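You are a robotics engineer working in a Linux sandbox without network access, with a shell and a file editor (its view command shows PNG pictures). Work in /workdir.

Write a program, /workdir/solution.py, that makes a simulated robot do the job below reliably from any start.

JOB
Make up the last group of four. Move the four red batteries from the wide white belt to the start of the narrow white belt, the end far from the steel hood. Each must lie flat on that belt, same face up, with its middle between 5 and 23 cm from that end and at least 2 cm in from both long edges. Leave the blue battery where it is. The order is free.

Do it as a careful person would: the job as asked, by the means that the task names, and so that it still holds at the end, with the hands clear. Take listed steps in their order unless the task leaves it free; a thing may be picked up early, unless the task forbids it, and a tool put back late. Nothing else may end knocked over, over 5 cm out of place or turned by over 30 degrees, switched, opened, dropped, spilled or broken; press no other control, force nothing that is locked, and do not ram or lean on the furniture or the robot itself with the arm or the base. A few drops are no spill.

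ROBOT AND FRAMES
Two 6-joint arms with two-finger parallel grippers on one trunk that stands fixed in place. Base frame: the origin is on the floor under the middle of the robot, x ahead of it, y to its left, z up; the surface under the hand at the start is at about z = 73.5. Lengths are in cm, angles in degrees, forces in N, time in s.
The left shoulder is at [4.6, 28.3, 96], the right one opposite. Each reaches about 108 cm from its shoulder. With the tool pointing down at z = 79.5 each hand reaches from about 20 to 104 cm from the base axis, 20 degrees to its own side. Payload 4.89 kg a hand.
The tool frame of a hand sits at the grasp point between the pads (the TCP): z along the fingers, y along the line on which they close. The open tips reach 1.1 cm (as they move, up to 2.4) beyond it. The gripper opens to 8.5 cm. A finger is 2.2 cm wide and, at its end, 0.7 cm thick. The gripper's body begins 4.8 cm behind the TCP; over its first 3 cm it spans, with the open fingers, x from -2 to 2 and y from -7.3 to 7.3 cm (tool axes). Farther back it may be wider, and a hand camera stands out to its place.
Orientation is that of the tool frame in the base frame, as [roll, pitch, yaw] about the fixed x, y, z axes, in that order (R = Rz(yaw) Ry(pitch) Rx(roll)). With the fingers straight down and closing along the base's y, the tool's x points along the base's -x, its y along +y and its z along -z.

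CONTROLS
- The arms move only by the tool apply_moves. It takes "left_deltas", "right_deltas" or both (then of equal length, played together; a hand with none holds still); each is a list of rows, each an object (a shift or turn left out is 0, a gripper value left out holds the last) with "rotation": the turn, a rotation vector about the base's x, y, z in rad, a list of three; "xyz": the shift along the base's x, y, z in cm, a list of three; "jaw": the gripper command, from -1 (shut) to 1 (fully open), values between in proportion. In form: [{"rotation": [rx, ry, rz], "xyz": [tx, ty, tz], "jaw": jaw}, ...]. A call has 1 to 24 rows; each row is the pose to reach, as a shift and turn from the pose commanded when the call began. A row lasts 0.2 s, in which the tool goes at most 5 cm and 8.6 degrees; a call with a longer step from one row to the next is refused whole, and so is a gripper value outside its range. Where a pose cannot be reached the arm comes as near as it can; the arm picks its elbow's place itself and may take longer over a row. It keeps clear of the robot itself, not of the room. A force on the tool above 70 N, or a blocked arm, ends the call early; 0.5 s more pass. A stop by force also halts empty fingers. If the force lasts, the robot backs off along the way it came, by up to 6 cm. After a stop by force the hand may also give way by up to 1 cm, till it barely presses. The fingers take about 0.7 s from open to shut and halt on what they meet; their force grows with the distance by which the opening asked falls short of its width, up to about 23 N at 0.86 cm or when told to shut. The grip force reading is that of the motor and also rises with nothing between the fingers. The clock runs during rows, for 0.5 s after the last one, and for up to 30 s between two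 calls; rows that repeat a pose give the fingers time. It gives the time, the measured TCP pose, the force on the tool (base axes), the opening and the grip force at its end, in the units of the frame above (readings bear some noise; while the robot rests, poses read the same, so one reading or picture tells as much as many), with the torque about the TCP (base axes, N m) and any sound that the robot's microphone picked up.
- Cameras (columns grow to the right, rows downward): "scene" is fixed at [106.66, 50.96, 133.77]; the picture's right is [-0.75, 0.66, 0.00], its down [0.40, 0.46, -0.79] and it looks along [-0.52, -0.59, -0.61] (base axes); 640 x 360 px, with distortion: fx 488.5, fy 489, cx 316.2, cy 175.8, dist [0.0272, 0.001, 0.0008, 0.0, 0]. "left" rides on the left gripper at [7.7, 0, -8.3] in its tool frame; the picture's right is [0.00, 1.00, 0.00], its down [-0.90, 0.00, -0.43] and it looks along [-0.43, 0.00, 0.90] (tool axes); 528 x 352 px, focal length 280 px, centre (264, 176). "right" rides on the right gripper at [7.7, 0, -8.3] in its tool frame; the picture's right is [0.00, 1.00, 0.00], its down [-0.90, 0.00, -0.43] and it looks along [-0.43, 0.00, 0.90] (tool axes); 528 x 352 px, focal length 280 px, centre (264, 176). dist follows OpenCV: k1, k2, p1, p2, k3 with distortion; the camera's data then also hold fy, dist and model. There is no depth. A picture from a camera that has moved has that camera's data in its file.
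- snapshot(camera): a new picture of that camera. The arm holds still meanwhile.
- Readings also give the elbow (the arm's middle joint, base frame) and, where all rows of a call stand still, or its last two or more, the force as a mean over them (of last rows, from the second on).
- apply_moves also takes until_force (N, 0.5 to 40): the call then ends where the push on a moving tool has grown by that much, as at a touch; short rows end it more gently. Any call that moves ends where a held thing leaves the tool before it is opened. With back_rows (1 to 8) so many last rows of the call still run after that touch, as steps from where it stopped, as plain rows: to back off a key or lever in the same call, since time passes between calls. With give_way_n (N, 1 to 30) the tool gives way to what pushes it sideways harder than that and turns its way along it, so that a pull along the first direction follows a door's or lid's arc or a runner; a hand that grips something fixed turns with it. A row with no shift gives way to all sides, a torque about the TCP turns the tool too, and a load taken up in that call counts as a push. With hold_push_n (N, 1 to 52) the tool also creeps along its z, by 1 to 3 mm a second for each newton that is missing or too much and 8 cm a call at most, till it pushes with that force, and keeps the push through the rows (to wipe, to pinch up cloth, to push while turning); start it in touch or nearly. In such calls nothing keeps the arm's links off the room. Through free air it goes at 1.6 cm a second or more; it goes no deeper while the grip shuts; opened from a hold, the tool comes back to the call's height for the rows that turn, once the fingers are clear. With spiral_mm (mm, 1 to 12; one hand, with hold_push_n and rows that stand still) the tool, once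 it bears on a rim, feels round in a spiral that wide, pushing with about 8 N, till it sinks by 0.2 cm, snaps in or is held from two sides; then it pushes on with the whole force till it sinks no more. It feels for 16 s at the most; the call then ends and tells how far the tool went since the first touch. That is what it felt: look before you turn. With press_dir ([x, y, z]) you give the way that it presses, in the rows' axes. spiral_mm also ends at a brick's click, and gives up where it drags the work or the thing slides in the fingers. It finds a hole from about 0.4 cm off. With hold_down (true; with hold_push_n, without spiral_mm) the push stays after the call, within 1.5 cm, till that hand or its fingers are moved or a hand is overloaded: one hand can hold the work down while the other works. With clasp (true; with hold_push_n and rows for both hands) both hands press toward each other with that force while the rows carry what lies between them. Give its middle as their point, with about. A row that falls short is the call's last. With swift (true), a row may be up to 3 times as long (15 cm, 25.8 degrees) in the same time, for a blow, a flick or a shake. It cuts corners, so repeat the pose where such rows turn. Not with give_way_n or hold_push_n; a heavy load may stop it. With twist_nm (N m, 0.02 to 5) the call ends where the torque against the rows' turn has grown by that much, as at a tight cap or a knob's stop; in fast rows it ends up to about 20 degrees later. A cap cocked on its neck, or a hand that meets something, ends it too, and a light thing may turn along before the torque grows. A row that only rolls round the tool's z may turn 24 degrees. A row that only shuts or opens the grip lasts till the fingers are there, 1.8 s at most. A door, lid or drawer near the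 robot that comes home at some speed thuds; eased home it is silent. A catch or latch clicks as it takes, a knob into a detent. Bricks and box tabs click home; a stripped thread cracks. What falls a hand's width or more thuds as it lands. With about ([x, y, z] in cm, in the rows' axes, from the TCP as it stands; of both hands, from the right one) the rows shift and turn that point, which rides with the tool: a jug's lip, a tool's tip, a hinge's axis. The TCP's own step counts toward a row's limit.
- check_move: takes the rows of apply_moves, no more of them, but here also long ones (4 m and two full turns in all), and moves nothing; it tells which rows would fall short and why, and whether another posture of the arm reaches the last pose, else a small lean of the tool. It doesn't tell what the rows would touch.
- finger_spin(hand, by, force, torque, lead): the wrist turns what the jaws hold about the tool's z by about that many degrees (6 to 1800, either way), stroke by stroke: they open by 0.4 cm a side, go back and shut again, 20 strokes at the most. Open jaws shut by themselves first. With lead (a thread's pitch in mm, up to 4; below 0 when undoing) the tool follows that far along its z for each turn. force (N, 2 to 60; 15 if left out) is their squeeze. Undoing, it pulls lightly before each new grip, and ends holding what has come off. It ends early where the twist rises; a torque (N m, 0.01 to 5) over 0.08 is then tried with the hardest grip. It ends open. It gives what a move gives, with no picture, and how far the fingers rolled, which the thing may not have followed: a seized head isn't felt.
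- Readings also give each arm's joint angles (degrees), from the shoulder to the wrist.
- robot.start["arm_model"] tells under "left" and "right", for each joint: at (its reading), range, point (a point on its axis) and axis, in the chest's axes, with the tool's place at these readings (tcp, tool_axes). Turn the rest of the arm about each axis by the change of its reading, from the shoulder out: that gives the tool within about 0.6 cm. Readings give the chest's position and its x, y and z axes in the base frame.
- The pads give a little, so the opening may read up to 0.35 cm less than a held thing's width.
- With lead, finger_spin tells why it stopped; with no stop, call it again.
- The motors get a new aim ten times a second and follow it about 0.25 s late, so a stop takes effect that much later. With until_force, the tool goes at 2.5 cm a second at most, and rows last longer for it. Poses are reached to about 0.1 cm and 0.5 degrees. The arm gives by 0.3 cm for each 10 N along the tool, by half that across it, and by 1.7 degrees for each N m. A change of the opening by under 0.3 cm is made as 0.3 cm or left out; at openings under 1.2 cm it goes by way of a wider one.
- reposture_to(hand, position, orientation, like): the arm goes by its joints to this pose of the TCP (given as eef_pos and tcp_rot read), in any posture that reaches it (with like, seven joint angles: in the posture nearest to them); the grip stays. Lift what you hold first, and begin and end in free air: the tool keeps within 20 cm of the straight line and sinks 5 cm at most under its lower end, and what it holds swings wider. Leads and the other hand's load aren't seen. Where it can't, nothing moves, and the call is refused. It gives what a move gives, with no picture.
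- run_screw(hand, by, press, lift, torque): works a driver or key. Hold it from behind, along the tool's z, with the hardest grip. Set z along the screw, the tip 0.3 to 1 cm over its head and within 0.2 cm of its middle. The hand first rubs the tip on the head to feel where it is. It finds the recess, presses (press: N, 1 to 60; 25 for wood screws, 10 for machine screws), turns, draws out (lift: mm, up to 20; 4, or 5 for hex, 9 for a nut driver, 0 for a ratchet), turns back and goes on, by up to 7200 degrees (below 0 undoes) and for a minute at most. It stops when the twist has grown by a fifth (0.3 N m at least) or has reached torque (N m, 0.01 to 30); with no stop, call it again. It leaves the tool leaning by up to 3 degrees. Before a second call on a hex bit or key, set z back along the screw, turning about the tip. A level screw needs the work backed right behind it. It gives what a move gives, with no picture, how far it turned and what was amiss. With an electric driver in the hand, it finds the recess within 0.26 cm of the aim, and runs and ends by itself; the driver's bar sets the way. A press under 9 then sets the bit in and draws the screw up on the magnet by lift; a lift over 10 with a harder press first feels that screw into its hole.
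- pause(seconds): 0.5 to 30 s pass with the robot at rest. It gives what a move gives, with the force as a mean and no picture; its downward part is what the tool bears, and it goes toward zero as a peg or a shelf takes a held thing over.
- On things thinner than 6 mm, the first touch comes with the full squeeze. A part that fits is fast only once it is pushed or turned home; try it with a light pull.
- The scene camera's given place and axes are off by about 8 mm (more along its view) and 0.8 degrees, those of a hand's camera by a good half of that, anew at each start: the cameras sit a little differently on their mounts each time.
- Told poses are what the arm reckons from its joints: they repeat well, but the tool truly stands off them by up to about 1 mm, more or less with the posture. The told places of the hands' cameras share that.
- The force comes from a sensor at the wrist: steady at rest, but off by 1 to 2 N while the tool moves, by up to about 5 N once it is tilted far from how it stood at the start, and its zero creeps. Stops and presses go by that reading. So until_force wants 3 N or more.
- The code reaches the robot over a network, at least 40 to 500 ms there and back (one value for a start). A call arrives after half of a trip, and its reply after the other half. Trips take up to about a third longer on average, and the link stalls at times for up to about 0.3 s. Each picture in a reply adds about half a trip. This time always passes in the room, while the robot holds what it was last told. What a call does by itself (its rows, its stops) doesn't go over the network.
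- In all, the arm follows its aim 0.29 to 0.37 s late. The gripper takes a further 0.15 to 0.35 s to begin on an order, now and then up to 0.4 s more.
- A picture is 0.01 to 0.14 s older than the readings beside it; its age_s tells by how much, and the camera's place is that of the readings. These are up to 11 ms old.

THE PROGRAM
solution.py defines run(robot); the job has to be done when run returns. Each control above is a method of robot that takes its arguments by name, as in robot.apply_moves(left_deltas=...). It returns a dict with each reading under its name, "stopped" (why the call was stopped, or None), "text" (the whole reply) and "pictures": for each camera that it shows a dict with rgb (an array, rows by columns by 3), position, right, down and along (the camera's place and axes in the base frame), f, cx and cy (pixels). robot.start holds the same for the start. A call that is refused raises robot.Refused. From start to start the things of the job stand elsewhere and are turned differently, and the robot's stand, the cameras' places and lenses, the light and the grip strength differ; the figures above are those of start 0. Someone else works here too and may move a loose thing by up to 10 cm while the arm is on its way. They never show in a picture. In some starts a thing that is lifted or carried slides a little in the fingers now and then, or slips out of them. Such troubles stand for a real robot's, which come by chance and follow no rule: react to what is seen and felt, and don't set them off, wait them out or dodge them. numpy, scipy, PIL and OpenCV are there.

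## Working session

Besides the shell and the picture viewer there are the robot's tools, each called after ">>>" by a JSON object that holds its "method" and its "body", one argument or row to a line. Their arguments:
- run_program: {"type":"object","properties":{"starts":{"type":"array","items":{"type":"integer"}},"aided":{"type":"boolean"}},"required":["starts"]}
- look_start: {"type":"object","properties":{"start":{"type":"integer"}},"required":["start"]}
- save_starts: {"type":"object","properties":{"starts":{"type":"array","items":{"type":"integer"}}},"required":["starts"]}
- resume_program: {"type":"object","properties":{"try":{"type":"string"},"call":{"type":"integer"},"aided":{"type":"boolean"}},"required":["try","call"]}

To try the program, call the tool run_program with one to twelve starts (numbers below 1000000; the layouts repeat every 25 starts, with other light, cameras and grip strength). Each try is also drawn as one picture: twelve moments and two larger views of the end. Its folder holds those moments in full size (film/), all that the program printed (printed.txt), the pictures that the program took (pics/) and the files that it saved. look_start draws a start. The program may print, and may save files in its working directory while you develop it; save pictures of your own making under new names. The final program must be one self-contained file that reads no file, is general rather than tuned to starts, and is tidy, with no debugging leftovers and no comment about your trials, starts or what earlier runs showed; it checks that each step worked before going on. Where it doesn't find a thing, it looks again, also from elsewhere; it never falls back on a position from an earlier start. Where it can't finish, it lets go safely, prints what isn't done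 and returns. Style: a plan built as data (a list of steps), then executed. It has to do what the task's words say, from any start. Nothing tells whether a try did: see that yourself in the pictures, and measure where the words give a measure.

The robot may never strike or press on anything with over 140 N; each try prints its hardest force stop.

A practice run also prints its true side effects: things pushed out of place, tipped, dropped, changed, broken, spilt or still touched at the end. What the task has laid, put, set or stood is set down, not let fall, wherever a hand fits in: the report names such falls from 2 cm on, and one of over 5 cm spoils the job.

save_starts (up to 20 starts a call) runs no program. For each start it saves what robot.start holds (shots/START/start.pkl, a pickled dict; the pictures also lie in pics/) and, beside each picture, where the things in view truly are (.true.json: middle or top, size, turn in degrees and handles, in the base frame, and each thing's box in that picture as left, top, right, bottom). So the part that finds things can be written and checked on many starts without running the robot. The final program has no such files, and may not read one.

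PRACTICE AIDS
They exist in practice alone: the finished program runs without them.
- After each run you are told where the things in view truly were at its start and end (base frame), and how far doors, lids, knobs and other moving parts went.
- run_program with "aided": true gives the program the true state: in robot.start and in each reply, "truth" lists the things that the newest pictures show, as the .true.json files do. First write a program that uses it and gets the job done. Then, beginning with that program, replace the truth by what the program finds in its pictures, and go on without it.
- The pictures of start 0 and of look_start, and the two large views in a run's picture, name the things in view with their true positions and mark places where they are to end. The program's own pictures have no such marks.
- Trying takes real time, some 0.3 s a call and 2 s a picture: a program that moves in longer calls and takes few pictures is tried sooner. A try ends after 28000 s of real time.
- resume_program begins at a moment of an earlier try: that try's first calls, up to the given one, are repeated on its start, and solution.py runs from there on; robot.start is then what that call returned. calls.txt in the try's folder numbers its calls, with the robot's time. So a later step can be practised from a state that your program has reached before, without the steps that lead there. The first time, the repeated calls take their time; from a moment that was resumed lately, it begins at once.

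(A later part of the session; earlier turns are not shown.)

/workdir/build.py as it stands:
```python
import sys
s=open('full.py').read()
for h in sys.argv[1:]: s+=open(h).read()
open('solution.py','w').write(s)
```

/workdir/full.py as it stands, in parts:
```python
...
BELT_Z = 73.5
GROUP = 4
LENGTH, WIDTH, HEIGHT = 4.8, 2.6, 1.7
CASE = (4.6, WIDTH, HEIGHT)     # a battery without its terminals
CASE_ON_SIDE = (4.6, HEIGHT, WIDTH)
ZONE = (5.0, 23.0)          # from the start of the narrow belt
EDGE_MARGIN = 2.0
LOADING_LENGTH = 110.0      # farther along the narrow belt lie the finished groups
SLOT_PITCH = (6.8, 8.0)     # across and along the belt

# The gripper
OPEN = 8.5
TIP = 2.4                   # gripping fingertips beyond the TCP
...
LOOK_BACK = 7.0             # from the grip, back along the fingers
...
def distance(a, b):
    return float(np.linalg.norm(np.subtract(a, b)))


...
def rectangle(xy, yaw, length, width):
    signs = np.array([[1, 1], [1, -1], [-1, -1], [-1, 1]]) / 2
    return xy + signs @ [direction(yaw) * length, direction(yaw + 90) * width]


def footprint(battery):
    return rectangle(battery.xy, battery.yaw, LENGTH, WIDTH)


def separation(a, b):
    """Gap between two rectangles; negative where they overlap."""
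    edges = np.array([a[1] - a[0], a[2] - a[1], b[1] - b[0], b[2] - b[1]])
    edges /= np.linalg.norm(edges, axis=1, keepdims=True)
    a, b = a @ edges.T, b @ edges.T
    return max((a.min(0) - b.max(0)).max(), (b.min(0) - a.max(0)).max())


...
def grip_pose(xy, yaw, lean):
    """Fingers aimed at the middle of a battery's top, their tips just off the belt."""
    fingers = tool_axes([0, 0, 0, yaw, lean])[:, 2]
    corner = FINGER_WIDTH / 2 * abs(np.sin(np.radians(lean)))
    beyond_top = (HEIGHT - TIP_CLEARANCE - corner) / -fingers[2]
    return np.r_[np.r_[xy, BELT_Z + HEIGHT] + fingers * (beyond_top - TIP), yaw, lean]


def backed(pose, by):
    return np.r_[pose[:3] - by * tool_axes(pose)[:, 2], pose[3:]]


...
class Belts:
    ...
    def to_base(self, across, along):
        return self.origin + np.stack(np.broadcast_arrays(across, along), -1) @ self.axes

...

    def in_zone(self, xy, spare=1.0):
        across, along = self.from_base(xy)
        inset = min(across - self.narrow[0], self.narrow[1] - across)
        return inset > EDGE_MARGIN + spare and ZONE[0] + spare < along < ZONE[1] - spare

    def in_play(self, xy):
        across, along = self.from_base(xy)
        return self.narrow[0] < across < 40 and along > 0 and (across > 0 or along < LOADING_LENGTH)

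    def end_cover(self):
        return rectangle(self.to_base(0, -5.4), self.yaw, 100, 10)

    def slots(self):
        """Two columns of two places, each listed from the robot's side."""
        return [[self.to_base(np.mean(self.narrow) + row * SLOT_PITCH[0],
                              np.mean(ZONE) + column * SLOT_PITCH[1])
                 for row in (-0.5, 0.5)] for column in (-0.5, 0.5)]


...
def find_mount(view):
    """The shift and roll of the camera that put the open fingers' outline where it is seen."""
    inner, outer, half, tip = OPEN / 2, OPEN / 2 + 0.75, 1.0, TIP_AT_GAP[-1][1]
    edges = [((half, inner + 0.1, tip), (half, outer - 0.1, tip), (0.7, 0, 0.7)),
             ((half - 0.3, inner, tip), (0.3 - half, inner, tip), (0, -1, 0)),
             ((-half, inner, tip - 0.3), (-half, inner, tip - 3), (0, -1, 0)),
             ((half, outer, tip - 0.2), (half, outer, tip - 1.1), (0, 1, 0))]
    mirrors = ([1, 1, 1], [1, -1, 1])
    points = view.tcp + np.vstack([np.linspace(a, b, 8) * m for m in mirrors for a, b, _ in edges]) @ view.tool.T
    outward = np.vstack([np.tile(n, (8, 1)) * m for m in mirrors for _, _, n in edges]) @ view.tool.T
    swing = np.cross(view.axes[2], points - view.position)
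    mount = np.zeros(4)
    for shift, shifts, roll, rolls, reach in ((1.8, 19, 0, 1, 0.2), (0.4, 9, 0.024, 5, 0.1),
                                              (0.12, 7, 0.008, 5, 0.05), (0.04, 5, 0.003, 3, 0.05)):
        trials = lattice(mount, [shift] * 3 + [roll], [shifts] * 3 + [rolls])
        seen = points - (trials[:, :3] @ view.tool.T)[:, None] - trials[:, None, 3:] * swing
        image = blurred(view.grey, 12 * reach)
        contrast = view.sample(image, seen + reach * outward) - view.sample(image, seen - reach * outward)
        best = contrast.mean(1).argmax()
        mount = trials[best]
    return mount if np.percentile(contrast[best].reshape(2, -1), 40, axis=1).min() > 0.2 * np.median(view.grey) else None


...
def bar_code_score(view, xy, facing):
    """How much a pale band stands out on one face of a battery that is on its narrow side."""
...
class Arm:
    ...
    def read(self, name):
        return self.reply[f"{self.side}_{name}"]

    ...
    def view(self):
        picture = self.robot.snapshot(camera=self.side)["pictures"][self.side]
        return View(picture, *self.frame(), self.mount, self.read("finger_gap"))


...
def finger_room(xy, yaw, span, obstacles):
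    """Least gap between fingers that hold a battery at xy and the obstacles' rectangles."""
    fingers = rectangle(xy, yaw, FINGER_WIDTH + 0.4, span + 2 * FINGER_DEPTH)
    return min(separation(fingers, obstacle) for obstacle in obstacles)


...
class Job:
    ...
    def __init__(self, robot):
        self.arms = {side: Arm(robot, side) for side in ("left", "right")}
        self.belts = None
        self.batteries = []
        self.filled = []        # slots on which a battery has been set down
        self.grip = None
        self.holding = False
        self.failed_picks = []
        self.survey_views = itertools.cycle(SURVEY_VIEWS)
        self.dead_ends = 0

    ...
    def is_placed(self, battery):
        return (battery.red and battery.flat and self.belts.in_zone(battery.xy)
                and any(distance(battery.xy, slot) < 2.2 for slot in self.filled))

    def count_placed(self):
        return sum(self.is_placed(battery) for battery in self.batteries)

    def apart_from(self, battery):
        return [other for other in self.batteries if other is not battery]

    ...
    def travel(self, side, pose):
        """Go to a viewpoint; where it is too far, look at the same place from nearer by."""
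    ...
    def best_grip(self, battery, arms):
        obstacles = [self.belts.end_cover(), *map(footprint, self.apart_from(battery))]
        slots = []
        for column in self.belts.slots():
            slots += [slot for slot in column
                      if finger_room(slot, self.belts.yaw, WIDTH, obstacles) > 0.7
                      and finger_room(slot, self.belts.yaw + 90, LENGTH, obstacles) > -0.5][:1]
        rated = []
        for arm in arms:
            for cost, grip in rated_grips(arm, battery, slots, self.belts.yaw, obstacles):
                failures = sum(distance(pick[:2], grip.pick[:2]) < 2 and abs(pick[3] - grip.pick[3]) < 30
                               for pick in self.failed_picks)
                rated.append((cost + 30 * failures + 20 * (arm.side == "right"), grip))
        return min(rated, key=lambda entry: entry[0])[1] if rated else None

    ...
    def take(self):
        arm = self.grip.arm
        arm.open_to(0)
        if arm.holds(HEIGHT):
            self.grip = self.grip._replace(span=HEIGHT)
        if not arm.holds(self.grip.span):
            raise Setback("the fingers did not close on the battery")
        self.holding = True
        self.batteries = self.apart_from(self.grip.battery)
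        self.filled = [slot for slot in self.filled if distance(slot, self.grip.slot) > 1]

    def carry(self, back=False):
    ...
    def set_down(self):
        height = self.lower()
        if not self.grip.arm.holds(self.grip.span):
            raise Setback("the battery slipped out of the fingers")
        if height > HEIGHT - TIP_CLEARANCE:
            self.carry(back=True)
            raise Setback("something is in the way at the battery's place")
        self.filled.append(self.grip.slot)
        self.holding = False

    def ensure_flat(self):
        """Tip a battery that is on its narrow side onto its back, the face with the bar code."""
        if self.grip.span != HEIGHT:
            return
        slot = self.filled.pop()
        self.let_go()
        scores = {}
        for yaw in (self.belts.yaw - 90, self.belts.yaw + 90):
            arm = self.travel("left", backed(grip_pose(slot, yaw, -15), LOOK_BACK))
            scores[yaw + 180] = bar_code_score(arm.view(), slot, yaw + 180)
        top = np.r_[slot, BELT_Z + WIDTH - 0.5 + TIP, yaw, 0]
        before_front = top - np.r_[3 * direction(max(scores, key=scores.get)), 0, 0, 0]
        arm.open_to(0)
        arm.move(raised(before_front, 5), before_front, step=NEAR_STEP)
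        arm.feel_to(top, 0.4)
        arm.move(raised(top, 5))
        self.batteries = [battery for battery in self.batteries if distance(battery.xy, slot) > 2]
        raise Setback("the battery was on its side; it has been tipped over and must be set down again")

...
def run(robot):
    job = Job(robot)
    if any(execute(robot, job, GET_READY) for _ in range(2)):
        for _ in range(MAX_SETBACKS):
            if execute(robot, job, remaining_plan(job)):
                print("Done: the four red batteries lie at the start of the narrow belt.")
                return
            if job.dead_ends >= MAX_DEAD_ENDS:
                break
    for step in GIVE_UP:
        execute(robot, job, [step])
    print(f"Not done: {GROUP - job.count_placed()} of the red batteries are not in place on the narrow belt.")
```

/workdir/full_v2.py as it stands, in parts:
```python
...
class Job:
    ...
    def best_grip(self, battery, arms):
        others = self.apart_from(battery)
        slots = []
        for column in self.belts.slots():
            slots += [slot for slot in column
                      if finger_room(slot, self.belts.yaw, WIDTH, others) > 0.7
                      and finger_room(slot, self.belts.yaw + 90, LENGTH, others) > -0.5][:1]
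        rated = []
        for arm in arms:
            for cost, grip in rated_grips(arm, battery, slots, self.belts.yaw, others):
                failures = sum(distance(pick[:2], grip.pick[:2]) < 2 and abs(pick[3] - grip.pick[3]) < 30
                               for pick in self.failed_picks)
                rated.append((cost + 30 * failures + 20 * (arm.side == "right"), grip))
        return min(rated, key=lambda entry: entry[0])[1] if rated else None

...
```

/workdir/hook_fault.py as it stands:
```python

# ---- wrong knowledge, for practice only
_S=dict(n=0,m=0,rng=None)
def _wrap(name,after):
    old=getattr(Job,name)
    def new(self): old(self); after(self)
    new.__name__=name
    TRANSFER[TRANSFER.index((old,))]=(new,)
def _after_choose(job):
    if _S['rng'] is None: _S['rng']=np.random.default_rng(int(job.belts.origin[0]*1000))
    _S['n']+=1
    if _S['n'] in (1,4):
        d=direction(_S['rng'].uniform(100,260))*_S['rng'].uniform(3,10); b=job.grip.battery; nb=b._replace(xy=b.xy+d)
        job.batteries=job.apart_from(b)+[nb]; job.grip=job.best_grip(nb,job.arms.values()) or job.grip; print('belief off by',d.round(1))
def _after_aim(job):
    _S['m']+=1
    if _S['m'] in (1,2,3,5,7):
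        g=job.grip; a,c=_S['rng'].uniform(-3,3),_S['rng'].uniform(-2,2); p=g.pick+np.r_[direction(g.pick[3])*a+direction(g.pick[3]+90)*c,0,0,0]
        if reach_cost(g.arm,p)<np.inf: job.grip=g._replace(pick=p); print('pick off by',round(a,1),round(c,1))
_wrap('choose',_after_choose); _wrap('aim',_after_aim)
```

```bash
cd /workdir && python3 - <<'E'
s=open('full.py').read()
def rep(a,b,n=1):
    global s
    assert s.count(a)==n,(a,s.count(a)); s=s.replace(a,b)
rep('''        return [[self.to_base(np.mean(self.narrow) + row * SLOT_PITCH[0],
                              np.mean(ZONE) + column * SLOT_PITCH[1])
                 for row in (-0.5, 0.5)] for column in (-0.5, 0.5)]
''','''        return [[tuple(self.to_base(np.mean(self.narrow) + row * SLOT_PITCH[0],
                                    np.mean(ZONE) + column * SLOT_PITCH[1]))
                 for row in (-0.5, 0.5)] for column in (-0.5, 0.5)]

    def slots_taken_by(self, battery):
        return {slot for column in self.slots() for slot in column
                if separation(rectangle(slot, self.yaw, *SLOT_SIZE), footprint(battery)) < 0}
''')
rep('''SLOT_PITCH = (6.8, 8.0)     # across and along the belt
''','''SLOT_PITCH = (6.8, 8.0)     # across and along the belt
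SLOT_SIZE = (6.2, 6.0)      # room for a battery with the fingers on it
''')
rep('''        return (battery.red and battery.flat and self.belts.in_zone(battery.xy)
                and any(distance(battery.xy, slot) < 2.2 for slot in self.filled))
''','''        """Whether a battery lies as it was set down, and leaves room for those still to come."""
        slots = self.belts.slots_taken_by(battery)
        return all((battery.red, battery.flat, self.belts.in_zone(battery.xy), slots, slots <= self.filled))
''')
rep("self.filled = []        # slots","self.filled = set()     # slots")
rep('''        obstacles = [self.belts.end_cover(), *map(footprint, self.apart_from(battery))]
        slots = []
        for column in self.belts.slots():
            slots += [slot for slot in column
                      if finger_room(slot, self.belts.yaw, WIDTH, obstacles) > 0.7
                      and finger_room(slot, self.belts.yaw + 90, LENGTH, obstacles) > -0.5][:1]
''','''        others = self.apart_from(battery)
        obstacles = [self.belts.end_cover(), *map(footprint, others)]
        taken = set().union(*map(self.belts.slots_taken_by, others))
        slots = []
        for column in self.belts.slots():
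            slots += [slot for slot in column if slot not in taken][:1]
''')
rep("        self.filled = [slot for slot in self.filled if distance(slot, self.grip.slot) > 1]\n","        self.filled.discard(self.grip.slot)\n")
rep("self.filled.append(self.grip.slot)","self.filled.add(self.grip.slot)")
rep("        slot = self.filled.pop()\n","        slot = self.grip.slot\n        self.filled.remove(slot)\n")
rep('''f"Not done: {GROUP - job.count_placed()} of the red batteries are not in place on the narrow belt."''',
    '''f"Not done: only {job.count_placed()} of the {GROUP} red batteries are in place on the narrow belt."''')
open('full.py','w').write(s)
E
python3 build.py hook_log.py hook_fault.py; sed -n '/^# -* the job/,$p' full.py
```

```text
# ---------------------------------------------------------------- the job

class Job:
    """What is known of the belts and batteries, and the steps that plans are made of."""

    def __init__(self, robot):
        self.arms = {side: Arm(robot, side) for side in ("left", "right")}
        self.belts = None
        self.batteries = []
        self.filled = set()     # slots on which a battery has been set down
        self.grip = None
        self.holding = False
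        self.failed_picks = []
        self.survey_views = itertools.cycle(SURVEY_VIEWS)
        self.dead_ends = 0

    def reds(self):
        return [battery for battery in self.batteries if battery.red]

    def is_placed(self, battery):
        """Whether a battery lies as it was set down, and leaves room for those still to come."""
        slots = self.belts.slots_taken_by(battery)
        return all((battery.red, battery.flat, self.belts.in_zone(battery.xy), slots, slots <= self.filled))

    def count_placed(self):
        return sum(self.is_placed(battery) for battery in self.batteries)

    def apart_from(self, battery):
        return [other for other in self.batteries if other is not battery]

    def observe(self, arm):
        """Take a picture, bring the list of batteries up to date, and give those in view."""
        belt_map = BeltMap(arm.view(), self.belts)
        seen = belt_map.batteries()
        self.batteries = seen + [old for old in self.batteries if not belt_map.is_gone(old)
                                 and not any(overlap(old, new) for new in seen)]
        return seen

    def make_way_for(self, arm, *poses):
        """Send the other hand to rest if it is near any of the poses."""
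        other = self.arms["right" if arm.side == "left" else "left"]
        if any((other.pose()[1] - pose[1]) * np.sign(other.base[1]) < HANDS_APART for pose in poses):
            self.rest(other.side)

    def travel(self, side, pose):
        """Go to a viewpoint; where it is too far, look at the same place from nearer by."""
        arm = self.arms[side]
        while arm.spare_reach(pose) < 4 and pose[4] > -20:
            pose = pose - [2, 0, 0, 0, 2]
        self.make_way_for(arm, pose)
        arm.move(pose)
        return arm

    def best_grip(self, battery, arms):
        others = self.apart_from(battery)
        obstacles = [self.belts.end_cover(), *map(footprint, others)]
        taken = set().union(*map(self.belts.slots_taken_by, others))
        slots = []
        for column in self.belts.slots():
            slots += [slot for slot in column if slot not in taken][:1]
        rated = []
        for arm in arms:
            for cost, grip in rated_grips(arm, battery, slots, self.belts.yaw, obstacles):
                failures = sum(distance(pick[:2], grip.pick[:2]) < 2 and abs(pick[3] - grip.pick[3]) < 30
                               for pick in self.failed_picks)
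                rated.append((cost + 30 * failures + 20 * (arm.side == "right"), grip))
        return min(rated, key=lambda entry: entry[0])[1] if rated else None

    # Steps. Each raises Setback if it did not work.

    def rest(self, side):
        arm = self.arms[side]
        if not arm.is_at(arm.rest):
            arm.move(raised(arm.pose(), 4), arm.rest)

    def locate_belts(self):
        for x, y in ((60, 12), (60, 30), (48, 0), (74, 20), (60, 55), (45, 30)):
            self.belts = find_belts(self.travel("left", np.array([x, y, BELT_Z + 44, 0, 0])).view())
            if self.belts:
                return
        raise Setback("the start of the belts was not found")

    def calibrate(self, side, along):
        for across, shift in ((-9, 0), (-12, 8), (-18, -4)):
            arm = self.travel(side, self.belts.viewpoint(across, along + shift, 22))
            mount = find_mount(arm.view())
            if mount is not None:
                arm.mount += mount
                return
        raise Setback(f"the {side} camera could not make out its fingers")

    def measure_belts(self):
        for station in ZONE_VIEWS:
            belts = find_belts(self.travel("left", self.belts.viewpoint(*station)).view())
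            if belts and distance(belts.origin, self.belts.origin) < 4:
                self.belts = belts
                return
        raise Setback("the start of the narrow belt could not be measured")

    def survey(self):
        """Look from one viewpoint after another until all red batteries are accounted for."""
        for _ in SURVEY_VIEWS:
            if len(self.reds()) >= GROUP:
                return
            side, station = next(self.survey_views)
            self.observe(self.travel(side, self.belts.viewpoint(*station)))

    def choose(self):
        """Take strays on the narrow belt first, then work from the hood's side to the start."""
        def urgency(battery):
            across, along = self.belts.from_base(battery.xy)
            return across < 0, along

        waiting = [battery for battery in self.reds() if not self.is_placed(battery)]
        for battery in sorted(waiting, key=urgency, reverse=True):
            self.grip = self.best_grip(battery, self.arms.values())
            if self.grip:
                return
        self.dead_ends += 1
        self.batteries = [battery for battery in self.batteries if self.is_placed(battery) or not battery.red]
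        raise Setback("no hand can get at a battery" if waiting else "a red battery was not found")

    def aim(self):
        arm, battery = self.grip.arm, self.grip.battery
        self.make_way_for(arm, self.grip.pick, self.grip.place)
        arm.move(backed(self.grip.pick, LOOK_BACK))
        self.batteries = self.apart_from(battery)
        same = [seen for seen in self.observe(arm) if seen.red and distance(seen.xy, battery.xy) < 2.4]
        if not same:
            raise Setback("the battery is no longer where it was seen")
        grip = self.best_grip(same[0], [arm])
        if not grip:
            raise Setback(f"the {arm.side} hand cannot get at the battery")
        self.grip = grip

    def reach_down(self):
        arm, pick = self.grip.arm, self.grip.pick
        arm.open_to(self.grip.opening)
        arm.move(backed(pick, LOOK_BACK), backed(pick, 4.5), step=NEAR_STEP)
        if arm.feel_to(pick, 0.4) > 0.4:
            raise Setback("the fingers met something on their way down")

    def take(self):
        arm = self.grip.arm
        arm.open_to(0)
        if arm.holds(HEIGHT):
            self.grip = self.grip._replace(span=HEIGHT)
        if not arm.holds(self.grip.span):
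            raise Setback("the fingers did not close on the battery")
        self.holding = True
        self.batteries = self.apart_from(self.grip.battery)
        self.filled.discard(self.grip.slot)

    def carry(self, back=False):
        arm = self.grip.arm
        end = raised(self.grip.pick if back else self.grip.place, CARRY_LIFT)
        start = raised(arm.pose(), end[2] - arm.pose()[2])
        route = carry_route(arm, start, end, self.batteries, self.belts)
        for poses, step in (([start], NEAR_STEP), (route, CARRY_STEP)):
            arm.move(*poses, step=step)
            if not arm.holds(self.grip.span):
                raise Setback("the battery slipped out of the fingers")

    def lower(self):
        """Feel down to the belt; gives how much higher than at the pick the hand has stopped."""
        arm = self.grip.arm
        return arm.feel_to(raised(arm.pose(), self.grip.pick[2] - 0.6 - arm.pose()[2]), 1.0) - 0.6

    def set_down(self):
        height = self.lower()
        if not self.grip.arm.holds(self.grip.span):
            raise Setback("the battery slipped out of the fingers")
        if height > HEIGHT - TIP_CLEARANCE:
            self.carry(back=True)
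            raise Setback("something is in the way at the battery's place")
        self.filled.add(self.grip.slot)
        self.holding = False

    def ensure_flat(self):
        """Tip a battery that is on its narrow side onto its back, the face with the bar code."""
        if self.grip.span != HEIGHT:
            return
        slot = self.grip.slot
        self.filled.remove(slot)
        self.let_go()
        scores = {}
        for yaw in (self.belts.yaw - 90, self.belts.yaw + 90):
            arm = self.travel("left", backed(grip_pose(slot, yaw, -15), LOOK_BACK))
            scores[yaw + 180] = bar_code_score(arm.view(), slot, yaw + 180)
        top = np.r_[slot, BELT_Z + WIDTH - 0.5 + TIP, yaw, 0]
        before_front = top - np.r_[3 * direction(max(scores, key=scores.get)), 0, 0, 0]
        arm.open_to(0)
        arm.move(raised(before_front, 5), before_front, step=NEAR_STEP)
        arm.feel_to(top, 0.4)
        arm.move(raised(top, 5))
        self.batteries = [battery for battery in self.batteries if distance(battery.xy, slot) > 2]
        raise Setback("the battery was on its side; it has been tipped over and must be set down again")

    def let_go(self):
        """Put down whatever is still held, draw the hand back and look at the place."""
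        if not self.grip:
            return
        arm = self.grip.arm
        if self.holding:
            arm.open_to(0)
            if arm.read("finger_gap") > 1:
                self.lower()
        self.grip, self.holding = None, False
        if arm.pose()[2] < BELT_Z + LOOK_BACK:
            arm.open_to(arm.read("finger_gap") + 1.2)
            arm.move(arm.drawn_in(backed(arm.pose(), LOOK_BACK), 0.3), step=NEAR_STEP)
        arm.open_to(OPEN)
        self.observe(arm)

    def check_group(self, expected):
        """Make sure that so many batteries are seen in their places."""
        for station in ZONE_VIEWS:
            if self.count_placed() < expected:
                self.observe(self.travel("left", self.belts.viewpoint(*station)))
        if self.count_placed() < expected:
            raise Setback("a battery is not where it was set down")

    def inspect(self):
        """Look afresh at the finished group, with both hands clear of it."""
        self.batteries = [battery for battery in self.batteries if not battery.red]
        self.check_group(GROUP)


# ---------------------------------------------------------------- the plan

GET_READY = [(Job.locate_belts,), (Job.calibrate, "left", 38), (Job.calibrate, "right", 84),
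             (Job.measure_belts,)]
TRANSFER = [(Job.survey,), (Job.choose,), (Job.aim,), (Job.reach_down,), (Job.take,),
            (Job.carry,), (Job.set_down,), (Job.ensure_flat,), (Job.let_go,)]
GIVE_UP = [(Job.let_go,), (Job.rest, "right"), (Job.rest, "left")]


def remaining_plan(job):
    """The steps that lead from the present state to the finished group."""
    plan = [(Job.let_go,)]
    for count in range(job.count_placed(), GROUP):
        plan += TRANSFER + [(Job.check_group, count + 1)]
    return plan + [(Job.inspect,)]


def execute(robot, job, plan):
    """Run steps in order up to the first that fails; tells whether all of them worked."""
    for action, *arguments in plan:
        try:
            action(job, *arguments)
        except (Setback, robot.Refused) as setback:
            print(f"Setback in {action.__name__}: {setback}")
            if job.grip and not job.holding:
                job.failed_picks.append(job.grip.pick)
            return False
    return True


def run(robot):
    job = Job(robot)
    if any(execute(robot, job, GET_READY) for _ in range(2)):
        for _ in range(MAX_SETBACKS):
            if execute(robot, job, remaining_plan(job)):
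                print("Done: the four red batteries lie at the start of the narrow belt.")
                return
            if job.dead_ends >= MAX_DEAD_ENDS:
                break
    for step in GIVE_UP:
        execute(robot, job, [step])
    print(f"Not done: only {job.count_placed()} of the {GROUP} red batteries are in place on the narrow belt.")
```

>>> {"method": "run_program", "body": {
  "starts": [223,203,215,217,208]
}}

```text
start 223: the program ran to its end; ended at 135 s after 76 calls; force stops 0; side effects: none; picture: runs/015_start223/film.png
truly, at the start (base frame, cm): block battery middle [86.6, -4.5, 74.4], turned -88.0 degrees; outfeed belt start top [70.9, 25.0, 73.5], turned -90.0 degrees; block battery middle [87.8, 20.5, 74.4], turned -7.0 degrees; block battery middle [96.6, 14.8, 74.4], turned 132.0 degrees; block battery middle [95.3, -32.9, 74.4], turned -61.0 degrees; lithium battery middle [92.0, -9.0, 74.4], turned -90.0 degrees
truly, at the end (base frame, cm): block battery middle [76.2, 20.9, 74.4], turned -89.0 degrees; outfeed belt start top [70.9, 25.0, 73.5], turned -90.0 degrees; block battery middle [74.0, 28.9, 74.4], turned -90.0 degrees; block battery middle [66.7, 28.9, 74.4], turned 90.0 degrees; block battery middle [67.4, 20.9, 74.4], turned -90.0 degrees
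truly, parts that move: infeed start button slides from 0 (shut) to 3 (open) mm: -0 at the start, -0 to -0 on the way, -0 at the end; infeed mode selector turns from -35 (shut) to 35 (open) degrees: -35 at the start, -35 to -35 on the way, -35 at the end
belief off by [-4.5  1.9]
Setback in aim: the battery is no longer where it was seen
pick off by -2.0 -0.1
belief off by [-2.1  2.5]
Setback in aim: the battery is no longer where it was seen
pick off by 0.7 0.0
Done: the four red batteries lie at the start of the narrow belt.

start 203: the program ran to its end; ended at 190 s after 111 calls; force stops 0; side effects: none; picture: runs/015_start203/film.png
truly, at the start (base frame, cm): block battery middle [103.7, 20.9, 74.4], turned 88.0 degrees; outfeed belt start top [70.9, 20.0, 73.5], turned -90.0 degrees; block battery middle [92.6, 21.9, 74.4], turned 83.0 degrees; block battery middle [82.4, 19.4, 74.4], turned 99.0 degrees; block battery middle [105.5, -19.5, 74.4], turned -46.0 degrees
truly, at the end (base frame, cm): block battery middle [67.8, 24.0, 74.4], turned 90.0 degrees; outfeed belt start top [70.9, 20.0, 73.5], turned -90.0 degrees; block battery middle [74.7, 24.0, 74.4], turned 90.0 degrees; block battery middle [74.7, 16.0, 74.4], turned 90.0 degrees; block battery middle [65.8, 16.0, 74.4], turned -91.0 degrees
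truly, parts that move: infeed emergency stop slides from 0 (shut) to 6 (open) mm: 0 at the start, 0 to 0 on the way, 0 at the end; infeed start button slides from 0 (shut) to 3 (open) mm: -0 at the start, -0 to -0 on the way, -0 at the end; infeed main switch turns from 0 (shut) to 90 (open) degrees: 90 at the start, 90 to 90 on the way, 90 at the end; infeed mode selector turns from -35 (shut) to 35 (open) degrees: -35 at the start, -35 to -35 on the way, -35 at the end
belief off by [-2.2  4.8]
Setback in aim: the battery is no longer where it was seen
pick off by 1.8 -0.7
Setback in check_group: a battery is not where it was set down
pick off by 1.5 -0.5
belief off by [-1.7  4.9]
Setback in aim: the battery is no longer where it was seen
pick off by -2.8 2.0
Setback in reach_down: the fingers met something on their way down
Done: the four red batteries lie at the start of the narrow belt.

start 215: the program ran to its end; ended at 352 s after 168 calls; force stops 0; side effects: none; picture: runs/015_start215/film.png
truly, at the start (base frame, cm): block battery middle [98.5, 10.5, 74.4], turned 116.0 degrees; outfeed belt start top [65.9, 20.0, 73.5], turned -90.0 degrees; block battery middle [102.7, -16.6, 74.4], turned -127.0 degrees; block battery middle [89.4, -26.8, 74.4], turned 14.0 degrees; block battery middle [98.6, -44.6, 74.4], turned 8.0 degrees; lithium battery middle [96.1, -26.4, 74.4], turned -90.0 degrees
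truly, at the end (base frame, cm): block battery middle [69.7, 24.2, 74.4], turned 90.0 degrees; outfeed belt start top [65.9, 20.0, 73.5], turned -90.0 degrees; block battery middle [69.1, 16.3, 74.4], turned -90.0 degrees; block battery middle [62.8, 16.2, 74.4], turned 90.0 degrees; block battery middle [62.5, 24.2, 74.4], turned -90.0 degrees
truly, parts that move: infeed mode selector turns from -35 (shut) to 35 (open) degrees: -35 at the start, -35 to -35 on the way, -35 at the end
belief off by [-2.   3.4]
Setback in aim: the battery is no longer where it was seen
pick off by 2.7 -1.4
Setback in reach_down: the fingers met something on their way down
Setback in carry: stopped in row 10 (right hand): the held thing left the tool; the commanded pose is now the measured one
belief off by [-7.9 -3.3]
Setback in aim: the battery is no longer where it was seen
pick off by 0.3 -1.3
Setback in reach_down: the fingers met something on their way down
Setback in carry: stopped in row 15 (right hand): the held thing left the tool; the commanded pose is now the measured one
pick off by 1.6 0.7
Setback in carry: stopped in row 3 (right hand): the held thing left the tool; the commanded pose is now the measured one
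Setback in carry: stopped in row 18 (right hand): the held thing left the tool; the commanded pose is now the measured one
pick off by -2.5 2.0
Setback in reach_down: the fingers met something on their way down
Done: the four red batteries lie at the start of the narrow belt.

start 217: the program ran to its end; ended at 269 s after 154 calls; force stops 0; side effects: none; picture: runs/015_start217/film.png
truly, at the start (base frame, cm): block battery middle [86.9, 25.2, 74.4], turned -61.0 degrees; outfeed belt start top [65.9, 25.0, 73.5], turned -90.0 degrees; block battery middle [88.1, 6.1, 74.4], turned 163.0 degrees; block battery middle [97.4, 26.0, 74.4], turned 143.0 degrees; block battery middle [82.8, -18.8, 74.4], turned -149.0 degrees
truly, at the end (base frame, cm): block battery middle [62.2, 29.1, 74.4], turned -90.0 degrees; outfeed belt start top [65.9, 25.0, 73.5], turned -90.0 degrees; block battery middle [69.2, 21.1, 74.4], turned -90.0 degrees; block battery middle [69.6, 29.2, 74.4], turned 90.0 degrees; block battery middle [62.4, 21.2, 74.4], turned -90.0 degrees
belief off by [-9.8 -0.7]
Setback in aim: the battery is no longer where it was seen
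pick off by 2.2 -0.9
Setback in carry: stopped in row 5 (right hand): the held thing left the tool; the commanded pose is now the measured one
pick off by -1.4 1.5
Setback in reach_down: the fingers met something on their way down
belief off by [-1.   3.1]
Setback in aim: the battery is no longer where it was seen
pick off by 0.6 0.1
Setback in carry: the battery slipped out of the fingers
pick off by 0.4 1.3
Setback in reach_down: the fingers met something on their way down
Setback in carry: stopped in row 3 (left hand): the held thing left the tool; the commanded pose is now the measured one
pick off by 1.9 1.2
Setback in reach_down: the fingers met something on their way down
Setback in carry: stopped in row 1 (left hand): the held thing left the tool; the commanded pose is now the measured one
Done: the four red batteries lie at the start of the narrow belt.

start 208: the program ran to its end; ended at 223 s after 115 calls; force stops 0; side effects: none; picture: runs/015_start208/film.png
truly, at the start (base frame, cm): block battery middle [96.7, 17.2, 74.4], turned 151.0 degrees; outfeed belt start top [65.9, 25.0, 73.5], turned -90.0 degrees; block battery middle [84.5, 21.6, 74.4], turned 50.0 degrees; block battery middle [101.3, 10.2, 74.4], turned 81.0 degrees; block battery middle [82.4, -3.1, 74.4], turned 149.0 degrees; lithium battery middle [96.1, 5.0, 74.4], turned -90.0 degrees
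truly, at the end (base frame, cm): block battery middle [62.2, 28.6, 74.4], turned 90.0 degrees; outfeed belt start top [65.9, 25.0, 73.5], turned -90.0 degrees; block battery middle [69.0, 29.0, 74.4], turned 90.0 degrees; block battery middle [69.5, 21.0, 74.4], turned 90.0 degrees; block battery middle [61.9, 21.0, 74.4], turned 90.0 degrees
belief off by [-2.8 -1.7]
Setback in aim: the battery is no longer where it was seen
pick off by 1.5 -2.0
Setback in reach_down: the fingers met something on their way down
pick off by -2.1 1.2
Setback in check_group: a battery is not where it was set down
belief off by [-2.8 -6.6]
Setback in aim: the battery is no longer where it was seen
pick off by 0.6 0.2
pick off by -1.0 1.7
Setback in take: the fingers did not close on the battery
pick off by 0.4 -0.1
Done: the four red batteries lie at the start of the narrow belt.
```

```bash
cd /workdir && python3 - <<'E'
s=open('full.py').read()
def rep(a,b,n=1):
    global s
    assert s.count(a)==n,(a,s.count(a)); s=s.replace(a,b)
rep('''        slot = self.grip.slot
        self.filled.remove(slot)
''','''        arm, slot = self.arms["left"], self.grip.slot
        self.filled.remove(slot)
''')
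rep('''        for yaw in (self.belts.yaw - 90, self.belts.yaw + 90):
            arm = self.travel("left", backed(grip_pose(slot, yaw, -15), LOOK_BACK))
            scores[yaw + 180] = bar_code_score(arm.view(), slot, yaw + 180)
        top = np.r_[slot, BELT_Z + WIDTH - 0.5 + TIP, yaw, 0]
''','''        for facing in (self.belts.yaw + 90, self.belts.yaw + 270):
            self.travel(arm.side, backed(grip_pose(slot, facing - 180, -15), LOOK_BACK))
            scores[facing] = bar_code_score(arm.view(), slot, facing)
        top = np.r_[slot, BELT_Z + WIDTH - 0.5 + TIP, self.belts.yaw + 90, 0]
''')
rep('''    def in_zone(self, xy, spare=1.0):''','''    def in_zone(self, xy):''')
rep("        return inset > EDGE_MARGIN + spare and ZONE[0] + spare < along < ZONE[1] - spare","        return min(inset - EDGE_MARGIN, along - ZONE[0], ZONE[1] - along) > ZONE_SPARE")
rep("EDGE_MARGIN = 2.0\n","EDGE_MARGIN = 2.0\nZONE_SPARE = 1.8            # asked for on top of these limits\n")
rep("CASE = (4.6, WIDTH, HEIGHT)     # a battery","CASE = (4.6, WIDTH, HEIGHT)  # a battery")
rep('''    return mount if np.percentile(contrast[best].reshape(2, -1), 40, axis=1).min() > 0.2 * np.median(view.grey) else None
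''','''    fainter_finger = np.percentile(contrast[best].reshape(2, -1), 40, axis=1).min()
    return mount if fainter_finger > 0.2 * np.median(view.grey) else None
''')
rep("where it is seen.\"\"\"","where it is seen, or None.\"\"\"")
rep('''    def in_play(self, xy):
''','''    def in_play(self, xy):
        """Whether a place is on the belts and away from the finished groups."""
''')
open('full.py','w').write(s)
E
python3 build.py; (python3 -m pyflakes solution.py 2>&1 | head); awk 'length>110{print FILENAME":"FNR": "length}' solution.py; wc -l solution.py
python3 - <<'E'
import re,ast
s=open('/workdir/solution.py').read(); t=ast.parse(s)
names={n.name for n in ast.walk(t) if isinstance(n,(ast.FunctionDef,ast.ClassDef))}|set(re.findall(r'\b[A-Z][A-Z_]{2,}\b',s))|set(re.findall(r'self\.(\w+)',s))
print('used once:',[n for n in names if len(re.findall(r'\b'+n+r'\b',s))<2]); print(re.findall(r'open\(|pickle|truth|imwrite|sleep',s))
E
sed -n 1,62p solution.py; grep -n "#" solution.py | sed -n '14,60p'
```

```text
python3.13: No module named pyflakes
solution.py:242: 113
solution.py:866: 111
866 solution.py
used once: ['INTER_LINEAR', 'MORPH_ELLIPSE', 'TCP', 'run']
[]
"""Move the four red batteries from the wide belt to the start of the narrow belt.

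Lengths are in cm, angles in degrees. A hand pose is (x, y, z, yaw, lean): the hand
points down, is leant about the line on which its fingers close, and is then turned
about the vertical. A battery stays level for as long as the lean does not change.
"""

import itertools
from collections import namedtuple

import cv2
import numpy as np
from scipy.ndimage import map_coordinates
from scipy.spatial.transform import Rotation

# The job
BELT_Z = 73.5
GROUP = 4
LENGTH, WIDTH, HEIGHT = 4.8, 2.6, 1.7
CASE = (4.6, WIDTH, HEIGHT)  # a battery without its terminals
CASE_ON_SIDE = (4.6, HEIGHT, WIDTH)
ZONE = (5.0, 23.0)          # from the start of the narrow belt
EDGE_MARGIN = 2.0
ZONE_SPARE = 1.8            # asked for on top of these limits
LOADING_LENGTH = 110.0      # farther along the narrow belt lie the finished groups
SLOT_PITCH = (6.8, 8.0)     # across and along the belt
SLOT_SIZE = (6.2, 6.0)      # room for a battery with the fingers on it

# The gripper
OPEN = 8.5
TIP = 2.4                   # gripping fingertips beyond the TCP
TIP_AT_GAP = ((3.0, 2.4), (5.5, 2.05), (7.0, 1.7), (OPEN, 1.1))
FINGER_BOXES = ((1.2, 0.9, -0.1), (1.1, 1.8, 1.0), (2.0, 6.0, 3.8))     # half width, depth, behind the tip
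FINGER_WIDTH = 2.2
FINGER_DEPTH = 1.0
TIP_CLEARANCE = 0.3
SKEWS = (0, -10, 10, -20, 20)
LEANS = (0, -5, 5, -10, 10, -15, 15, -20, 20, -25, 25, 30, 35, 40, 45, 50)

# Motion
LOOK_BACK = 7.0             # from the grip, back along the fingers
CARRY_LIFT = 2.8            # clears a battery that lies on the belt
FREE_STEP, CARRY_STEP, NEAR_STEP, TURN_STEP = 4.0, 2.5, 1.2, 7.5
MAX_ROWS = 24
TOUCH_FORCE = 4.5
HANDS_APART = 45.0
MAX_SETBACKS, MAX_DEAD_ENDS = 20, 3

LEAST_SCORE = 0.52          # of an outline that counts as a battery

# Where the hands look from: across the belts, along them, and above them
ZONE_VIEWS = ((-12, 14, 28), (-15, 20, 24), (-10, 8, 20))
SURVEY_VIEWS = (("left", (6, 28, 38)), ("right", (6, 74, 38)), ("left", (-12, 26, 36)),
                ("right", (-12, 72, 36)), ("left", (10, 15, 26)), ("left", (8, 42, 26)),
                ("right", (8, 88, 26)), ("right", (8, 60, 26)), ("right", (4, 112, 36)))

Battery = namedtuple("Battery", "xy yaw red flat")
Fit = namedtuple("Fit", "xy yaw score")
Grip = namedtuple("Grip", "arm battery slot span opening pick place")


class Setback(Exception):
49:LEAST_SCORE = 0.52          # of an outline that counts as a battery
51:# Where the hands look from: across the belts, along them, and above them
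66:# ---------------------------------------------------------------- geometry
177:# ---------------------------------------------------------------- vision
335:        # Whatever stays the same for a good way along the belts is belt, strip or rail.
339:        # Under glare a battery is as bright as a shadow, but unlike one it has sharp detail.
421:# ---------------------------------------------------------------- arms
538:# ---------------------------------------------------------------- grips and routes
597:# ---------------------------------------------------------------- the job
606:        self.filled = set()     # slots on which a battery has been set down
665:    # Steps. Each raises Setback if it did not work.
825:# ---------------------------------------------------------------- the plan
```

>>> {"method": "run_program", "body": {
  "starts": [1024,2303,3415,4504,5613,6708,7816,8917,10006,11112,12222,13305]
}}

```text
start 1024: the program ran to its end; ended at 167 s after 79 calls; force stops 0; side effects: none; picture: runs/016_start1024/film.png
truly, at the start (base frame, cm): block battery middle [81.3, 4.9, 74.4], turned 59.0 degrees; outfeed belt start top [65.9, 20.0, 73.5], turned -90.0 degrees; block battery middle [96.9, 7.3, 74.4], turned 109.0 degrees; block battery middle [81.9, -6.9, 74.4], turned -79.0 degrees; block battery middle [92.1, -33.5, 74.4], turned 16.0 degrees; lithium battery middle [96.1, -19.5, 74.4], turned -90.0 degrees
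truly, at the end (base frame, cm): block battery middle [62.9, 24.1, 74.4], turned 90.0 degrees; outfeed belt start top [65.9, 20.0, 73.5], turned -90.0 degrees; block battery middle [69.5, 24.1, 74.4], turned 90.0 degrees; block battery middle [69.3, 16.0, 74.4], turned -90.0 degrees; block battery middle [62.6, 16.1, 74.4], turned 90.0 degrees
truly, parts that move: infeed mode selector turns from -35 (shut) to 35 (open) degrees: -35 at the start, -35 to -35 on the way, -35 at the end
Setback in carry: stopped in row 6 (left hand): the held thing left the tool; the commanded pose is now the measured one
Done: the four red batteries lie at the start of the narrow belt.

start 2303: the program ran to its end; ended at 179 s after 99 calls; force stops 0; side effects: none; picture: runs/016_start2303/film.png
truly, at the start (base frame, cm): block battery middle [103.7, 20.9, 74.4], turned 88.0 degrees; outfeed belt start top [70.9, 20.0, 73.5], turned -90.0 degrees; block battery middle [92.6, 21.9, 74.4], turned 83.0 degrees; block battery middle [82.4, 19.4, 74.4], turned 99.0 degrees; block battery middle [105.5, -19.5, 74.4], turned -46.0 degrees
truly, at the end (base frame, cm): block battery middle [67.6, 24.1, 74.4], turned 89.0 degrees; outfeed belt start top [70.9, 20.0, 73.5], turned -90.0 degrees; block battery middle [74.4, 24.1, 74.4], turned 90.0 degrees; block battery middle [74.4, 16.2, 74.4], turned 90.0 degrees; block battery middle [67.0, 16.1, 74.4], turned -91.0 degrees
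truly, parts that move: infeed emergency stop slides from 0 (shut) to 6 (open) mm: 0 at the start, 0 to 0 on the way, 0 at the end; infeed start button slides from 0 (shut) to 3 (open) mm: -0 at the start, -0 to -0 on the way, -0 at the end; infeed main switch turns from 0 (shut) to 90 (open) degrees: 90 at the start, 90 to 90 on the way, 90 at the end; infeed mode selector turns from -35 (shut) to 35 (open) degrees: -35 at the start, -35 to -35 on the way, -35 at the end
Setback in carry: stopped in row 1 (left hand): the held thing left the tool; the commanded pose is now the measured one
Setback in carry: stopped in row 5 (left hand): the held thing left the tool; the commanded pose is now the measured one
Done: the four red batteries lie at the start of the narrow belt.

start 3415: the program ran to its end; ended at 182 s after 78 calls; force stops 0; side effects: none; picture: runs/016_start3415/film.png
truly, at the start (base frame, cm): block battery middle [98.5, 10.5, 74.4], turned 116.0 degrees; outfeed belt start top [65.9, 20.0, 73.5], turned -90.0 degrees; block battery middle [102.7, -16.6, 74.4], turned -127.0 degrees; block battery middle [89.4, -26.8, 74.4], turned 14.0 degrees; block battery middle [98.6, -44.6, 74.4], turned 8.0 degrees
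truly, at the end (base frame, cm): block battery middle [69.5, 23.9, 74.4], turned 90.0 degrees; outfeed belt start top [65.9, 20.0, 73.5], turned -90.0 degrees; block battery middle [62.3, 24.0, 74.4], turned -89.0 degrees; block battery middle [69.5, 15.9, 74.4], turned 89.0 degrees; block battery middle [62.8, 16.0, 74.4], turned 90.0 degrees
Done: the four red batteries lie at the start of the narrow belt.

start 4504: the program ran to its end; ended at 140 s after 67 calls; force stops 0; side effects: none; picture: runs/016_start4504/film.png
truly, at the start (base frame, cm): block battery middle [103.0, 14.5, 74.4], turned 32.0 degrees; outfeed belt start top [65.9, 20.0, 73.5], turned -90.0 degrees; block battery middle [94.0, 1.0, 74.4], turned -122.0 degrees; block battery middle [97.5, 7.3, 74.4], turned -106.0 degrees; block battery middle [88.7, -26.7, 74.4], turned 24.0 degrees
truly, at the end (base frame, cm): block battery middle [69.2, 24.2, 74.4], turned -90.0 degrees; outfeed belt start top [65.9, 20.0, 73.5], turned -90.0 degrees; block battery middle [69.2, 16.1, 74.4], turned -90.0 degrees; block battery middle [62.5, 24.1, 74.4], turned -89.0 degrees; block battery middle [62.6, 16.0, 74.4], turned 90.0 degrees
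truly, parts that move: infeed mode selector turns from -35 (shut) to 35 (open) degrees: -35 at the start, -35 to -35 on the way, -35 at the end
Done: the four red batteries lie at the start of the narrow belt.

start 5613: the program ran to its end; ended at 140 s after 79 calls; force stops 0; side effects: none; picture: runs/016_start5613/film.png
truly, at the start (base frame, cm): block battery middle [85.5, -2.2, 74.4], turned -1.0 degrees; outfeed belt start top [65.9, 15.0, 73.5], turned -90.0 degrees; block battery middle [94.2, 11.8, 74.4], turned 138.0 degrees; block battery middle [101.6, 15.7, 74.4], turned -39.0 degrees; block battery middle [86.2, -18.4, 74.4], turned -172.0 degrees; lithium battery middle [96.1, -2.0, 74.4], turned -90.0 degrees
truly, at the end (base frame, cm): block battery middle [69.5, 10.8, 74.4], turned 90.0 degrees; outfeed belt start top [65.9, 15.0, 73.5], turned -90.0 degrees; block battery middle [62.8, 18.8, 74.4], turned 90.0 degrees; block battery middle [69.4, 18.9, 74.4], turned -91.0 degrees; block battery middle [62.4, 10.8, 74.4], turned -90.0 degrees
truly, parts that move: infeed mode selector turns from -35 (shut) to 35 (open) degrees: -35 at the start, -35 to -35 on the way, -35 at the end
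Setback in carry: stopped in row 3 (right hand): the held thing left the tool; the commanded pose is now the measured one
Done: the four red batteries lie at the start of the narrow belt.

start 6708: the program ran to its end; ended at 131 s after 78 calls; force stops 0; side effects: none; picture: runs/016_start6708/film.png
truly, at the start (base frame, cm): block battery middle [96.7, 17.2, 74.4], turned 151.0 degrees; outfeed belt start top [65.9, 25.0, 73.5], turned -90.0 degrees; block battery middle [84.5, 21.6, 74.4], turned 50.0 degrees; block battery middle [101.3, 10.2, 74.4], turned 81.0 degrees; block battery middle [82.4, -3.1, 74.4], turned 149.0 degrees
truly, at the end (base frame, cm): block battery middle [62.2, 28.6, 74.4], turned 90.0 degrees; outfeed belt start top [65.9, 25.0, 73.5], turned -90.0 degrees; block battery middle [69.4, 28.8, 74.4], turned 90.0 degrees; block battery middle [69.4, 20.9, 74.4], turned 90.0 degrees; block battery middle [62.5, 20.9, 74.4], turned 90.0 degrees
Setback in carry: stopped in row 10 (left hand): the held thing left the tool; the commanded pose is now the measured one
Done: the four red batteries lie at the start of the narrow belt.

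start 7816: the program ran to its end; ended at 183 s after 90 calls; force stops 0; side effects: none; picture: runs/016_start7816/film.png
truly, at the start (base frame, cm): block battery middle [97.4, 21.9, 74.4], turned -11.0 degrees; outfeed belt start top [60.9, 25.0, 73.5], turned -90.0 degrees; block battery middle [72.5, 10.3, 74.4], turned 45.0 degrees; block battery middle [86.4, -9.4, 74.4], turned 52.0 degrees; block battery middle [87.4, 8.4, 74.4], turned -93.0 degrees
truly, at the end (base frame, cm): block battery middle [64.2, 28.8, 74.4], turned -90.0 degrees; outfeed belt start top [60.9, 25.0, 73.5], turned -90.0 degrees; block battery middle [57.8, 29.0, 74.4], turned 90.0 degrees; block battery middle [57.7, 20.9, 74.4], turned 90.0 degrees; block battery middle [64.2, 20.9, 74.4], turned -90.0 degrees
truly, parts that move: infeed mode selector turns from -35 (shut) to 35 (open) degrees: -35 at the start, -35 to -35 on the way, -35 at the end
Setback in carry: stopped in row 10 (left hand): the held thing left the tool; the commanded pose is now the measured one
Setback in carry: stopped in row 11 (left hand): the held thing left the tool; the commanded pose is now the measured one
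Done: the four red batteries lie at the start of the narrow belt.

start 8917: the program ran to its end; ended at 150 s after 67 calls; force stops 0; side effects: none; picture: runs/016_start8917/film.png
truly, at the start (base frame, cm): block battery middle [86.9, 25.2, 74.4], turned -61.0 degrees; outfeed belt start top [65.9, 25.0, 73.5], turned -90.0 degrees; block battery middle [88.1, 6.1, 74.4], turned 163.0 degrees; block battery middle [97.4, 26.0, 74.4], turned 143.0 degrees; block battery middle [82.8, -18.8, 74.4], turned -149.0 degrees
truly, at the end (base frame, cm): block battery middle [62.2, 28.8, 74.4], turned -90.0 degrees; outfeed belt start top [65.9, 25.0, 73.5], turned -90.0 degrees; block battery middle [69.2, 20.9, 74.4], turned 90.0 degrees; block battery middle [69.5, 28.9, 74.4], turned 90.0 degrees; block battery middle [62.2, 20.9, 74.4], turned -91.0 degrees
truly, parts that move: infeed mode selector turns from -35 (shut) to 35 (open) degrees: -35 at the start, -35 to -35 on the way, -35 at the end
Done: the four red batteries lie at the start of the narrow belt.

start 10006: the program ran to its end; ended at 185 s after 102 calls; force stops 0; side effects: none; picture: runs/016_start10006/film.png
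truly, at the start (base frame, cm): block battery middle [102.1, 9.1, 74.4], turned -106.0 degrees; outfeed belt start top [70.9, 25.0, 73.5], turned -90.0 degrees; block battery middle [91.8, -5.4, 74.4], turned -96.0 degrees; block battery middle [84.4, 10.6, 74.4], turned 66.0 degrees; block battery middle [86.0, -20.7, 74.4], turned 159.0 degrees
truly, at the end (base frame, cm): block battery middle [67.4, 29.0, 74.4], turned -90.0 degrees; outfeed belt start top [70.9, 25.0, 73.5], turned -90.0 degrees; block battery middle [74.3, 20.9, 74.4], turned -90.0 degrees; block battery middle [74.7, 29.0, 74.4], turned 89.0 degrees; block battery middle [67.8, 21.0, 74.4], turned 90.0 degrees
truly, parts that move: infeed mode selector turns from -35 (shut) to 35 (open) degrees: -35 at the start, -35 to -35 on the way, -35 at the end; infeed start button slides from 0 (shut) to 3 (open) mm: -0 at the start, -0 to -0 on the way, -0 at the end
Setback in carry: stopped in row 14 (left hand): the held thing left the tool; the commanded pose is now the measured one
Setback in carry: stopped in row 3 (left hand): the held thing left the tool; the commanded pose is now the measured one
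Setback in carry: stopped in row 17 (left hand): the held thing left the tool; the commanded pose is now the measured one
Done: the four red batteries lie at the start of the narrow belt.

start 11112: the program ran to its end; ended at 144 s after 71 calls; force stops 0; side effects: none; picture: runs/016_start11112/film.png
truly, at the start (base frame, cm): block battery middle [79.3, -25.9, 74.4], turned -171.0 degrees; outfeed belt start top [65.9, 15.0, 73.5], turned -90.0 degrees; block battery middle [90.5, -4.9, 74.4], turned -98.0 degrees; block battery middle [93.1, -50.1, 74.4], turned -55.0 degrees; block battery middle [86.6, -47.4, 74.4], turned -13.0 degrees
truly, at the end (base frame, cm): block battery middle [62.6, 18.9, 74.4], turned -90.0 degrees; outfeed belt start top [65.9, 15.0, 73.5], turned -90.0 degrees; block battery middle [69.4, 18.9, 74.4], turned -90.0 degrees; block battery middle [62.6, 10.9, 74.4], turned -90.0 degrees; block battery middle [69.4, 10.9, 74.4], turned -90.0 degrees
Done: the four red batteries lie at the start of the narrow belt.

start 12222: the program ran to its end; ended at 151 s after 82 calls; force stops 0; side effects: none; picture: runs/016_start12222/film.png
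truly, at the start (base frame, cm): block battery middle [91.4, 5.9, 74.4], turned -165.0 degrees; outfeed belt start top [65.9, 15.0, 73.5], turned -90.0 degrees; block battery middle [81.5, -2.4, 74.4], turned 141.0 degrees; block battery middle [95.0, -45.3, 74.4], turned 109.0 degrees; block battery middle [78.3, -24.9, 74.4], turned -103.0 degrees; lithium battery middle [96.1, -37.1, 74.4], turned -90.0 degrees
truly, at the end (base frame, cm): block battery middle [69.0, 19.0, 74.4], turned -90.0 degrees; outfeed belt start top [65.9, 15.0, 73.5], turned -90.0 degrees; block battery middle [62.4, 19.0, 74.4], turned 90.0 degrees; block battery middle [62.9, 11.0, 74.4], turned 90.0 degrees; block battery middle [69.3, 11.0, 74.4], turned -91.0 degrees
Setback in carry: stopped in row 14 (left hand): the held thing left the tool; the commanded pose is now the measured one
Done: the four red batteries lie at the start of the narrow belt.

start 13305: the program ran to its end; ended at 253 s after 121 calls; force stops 0; side effects: none; picture: runs/016_start13305/film.png
truly, at the start (base frame, cm): block battery middle [92.6, -18.6, 74.4], turned -66.0 degrees; outfeed belt start top [60.9, 15.0, 73.5], turned -90.0 degrees; block battery middle [85.1, 4.7, 74.4], turned -179.0 degrees; block battery middle [84.2, -30.1, 74.4], turned -122.0 degrees; block battery middle [72.4, -49.1, 74.4], turned 57.0 degrees
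truly, at the end (base frame, cm): block battery middle [57.2, 19.0, 74.4], turned -90.0 degrees; outfeed belt start top [60.9, 15.0, 73.5], turned -90.0 degrees; block battery middle [64.1, 19.1, 74.4], turned -90.0 degrees; block battery middle [64.2, 11.0, 74.4], turned -90.0 degrees; block battery middle [57.7, 11.0, 74.4], turned 90.0 degrees
truly, parts that move: infeed mode selector turns from -35 (shut) to 35 (open) degrees: -35 at the start, -35 to -35 on the way, -35 at the end; infeed emergency stop slides from 0 (shut) to 6 (open) mm: 0 at the start, 0 to 0 on the way, 0 at the end
Setback in carry: stopped in row 11 (right hand): the held thing left the tool; the commanded pose is now the measured one
Setback in carry: stopped in row 7 (right hand): the held thing left the tool; the commanded pose is now the measured one
Setback in carry: stopped in row 8 (left hand): the held thing left the tool; the commanded pose is now the measured one
Setback in carry: stopped in row 9 (left hand): the held thing left the tool; the commanded pose is now the measured one
Done: the four red batteries lie at the start of the narrow belt.
```

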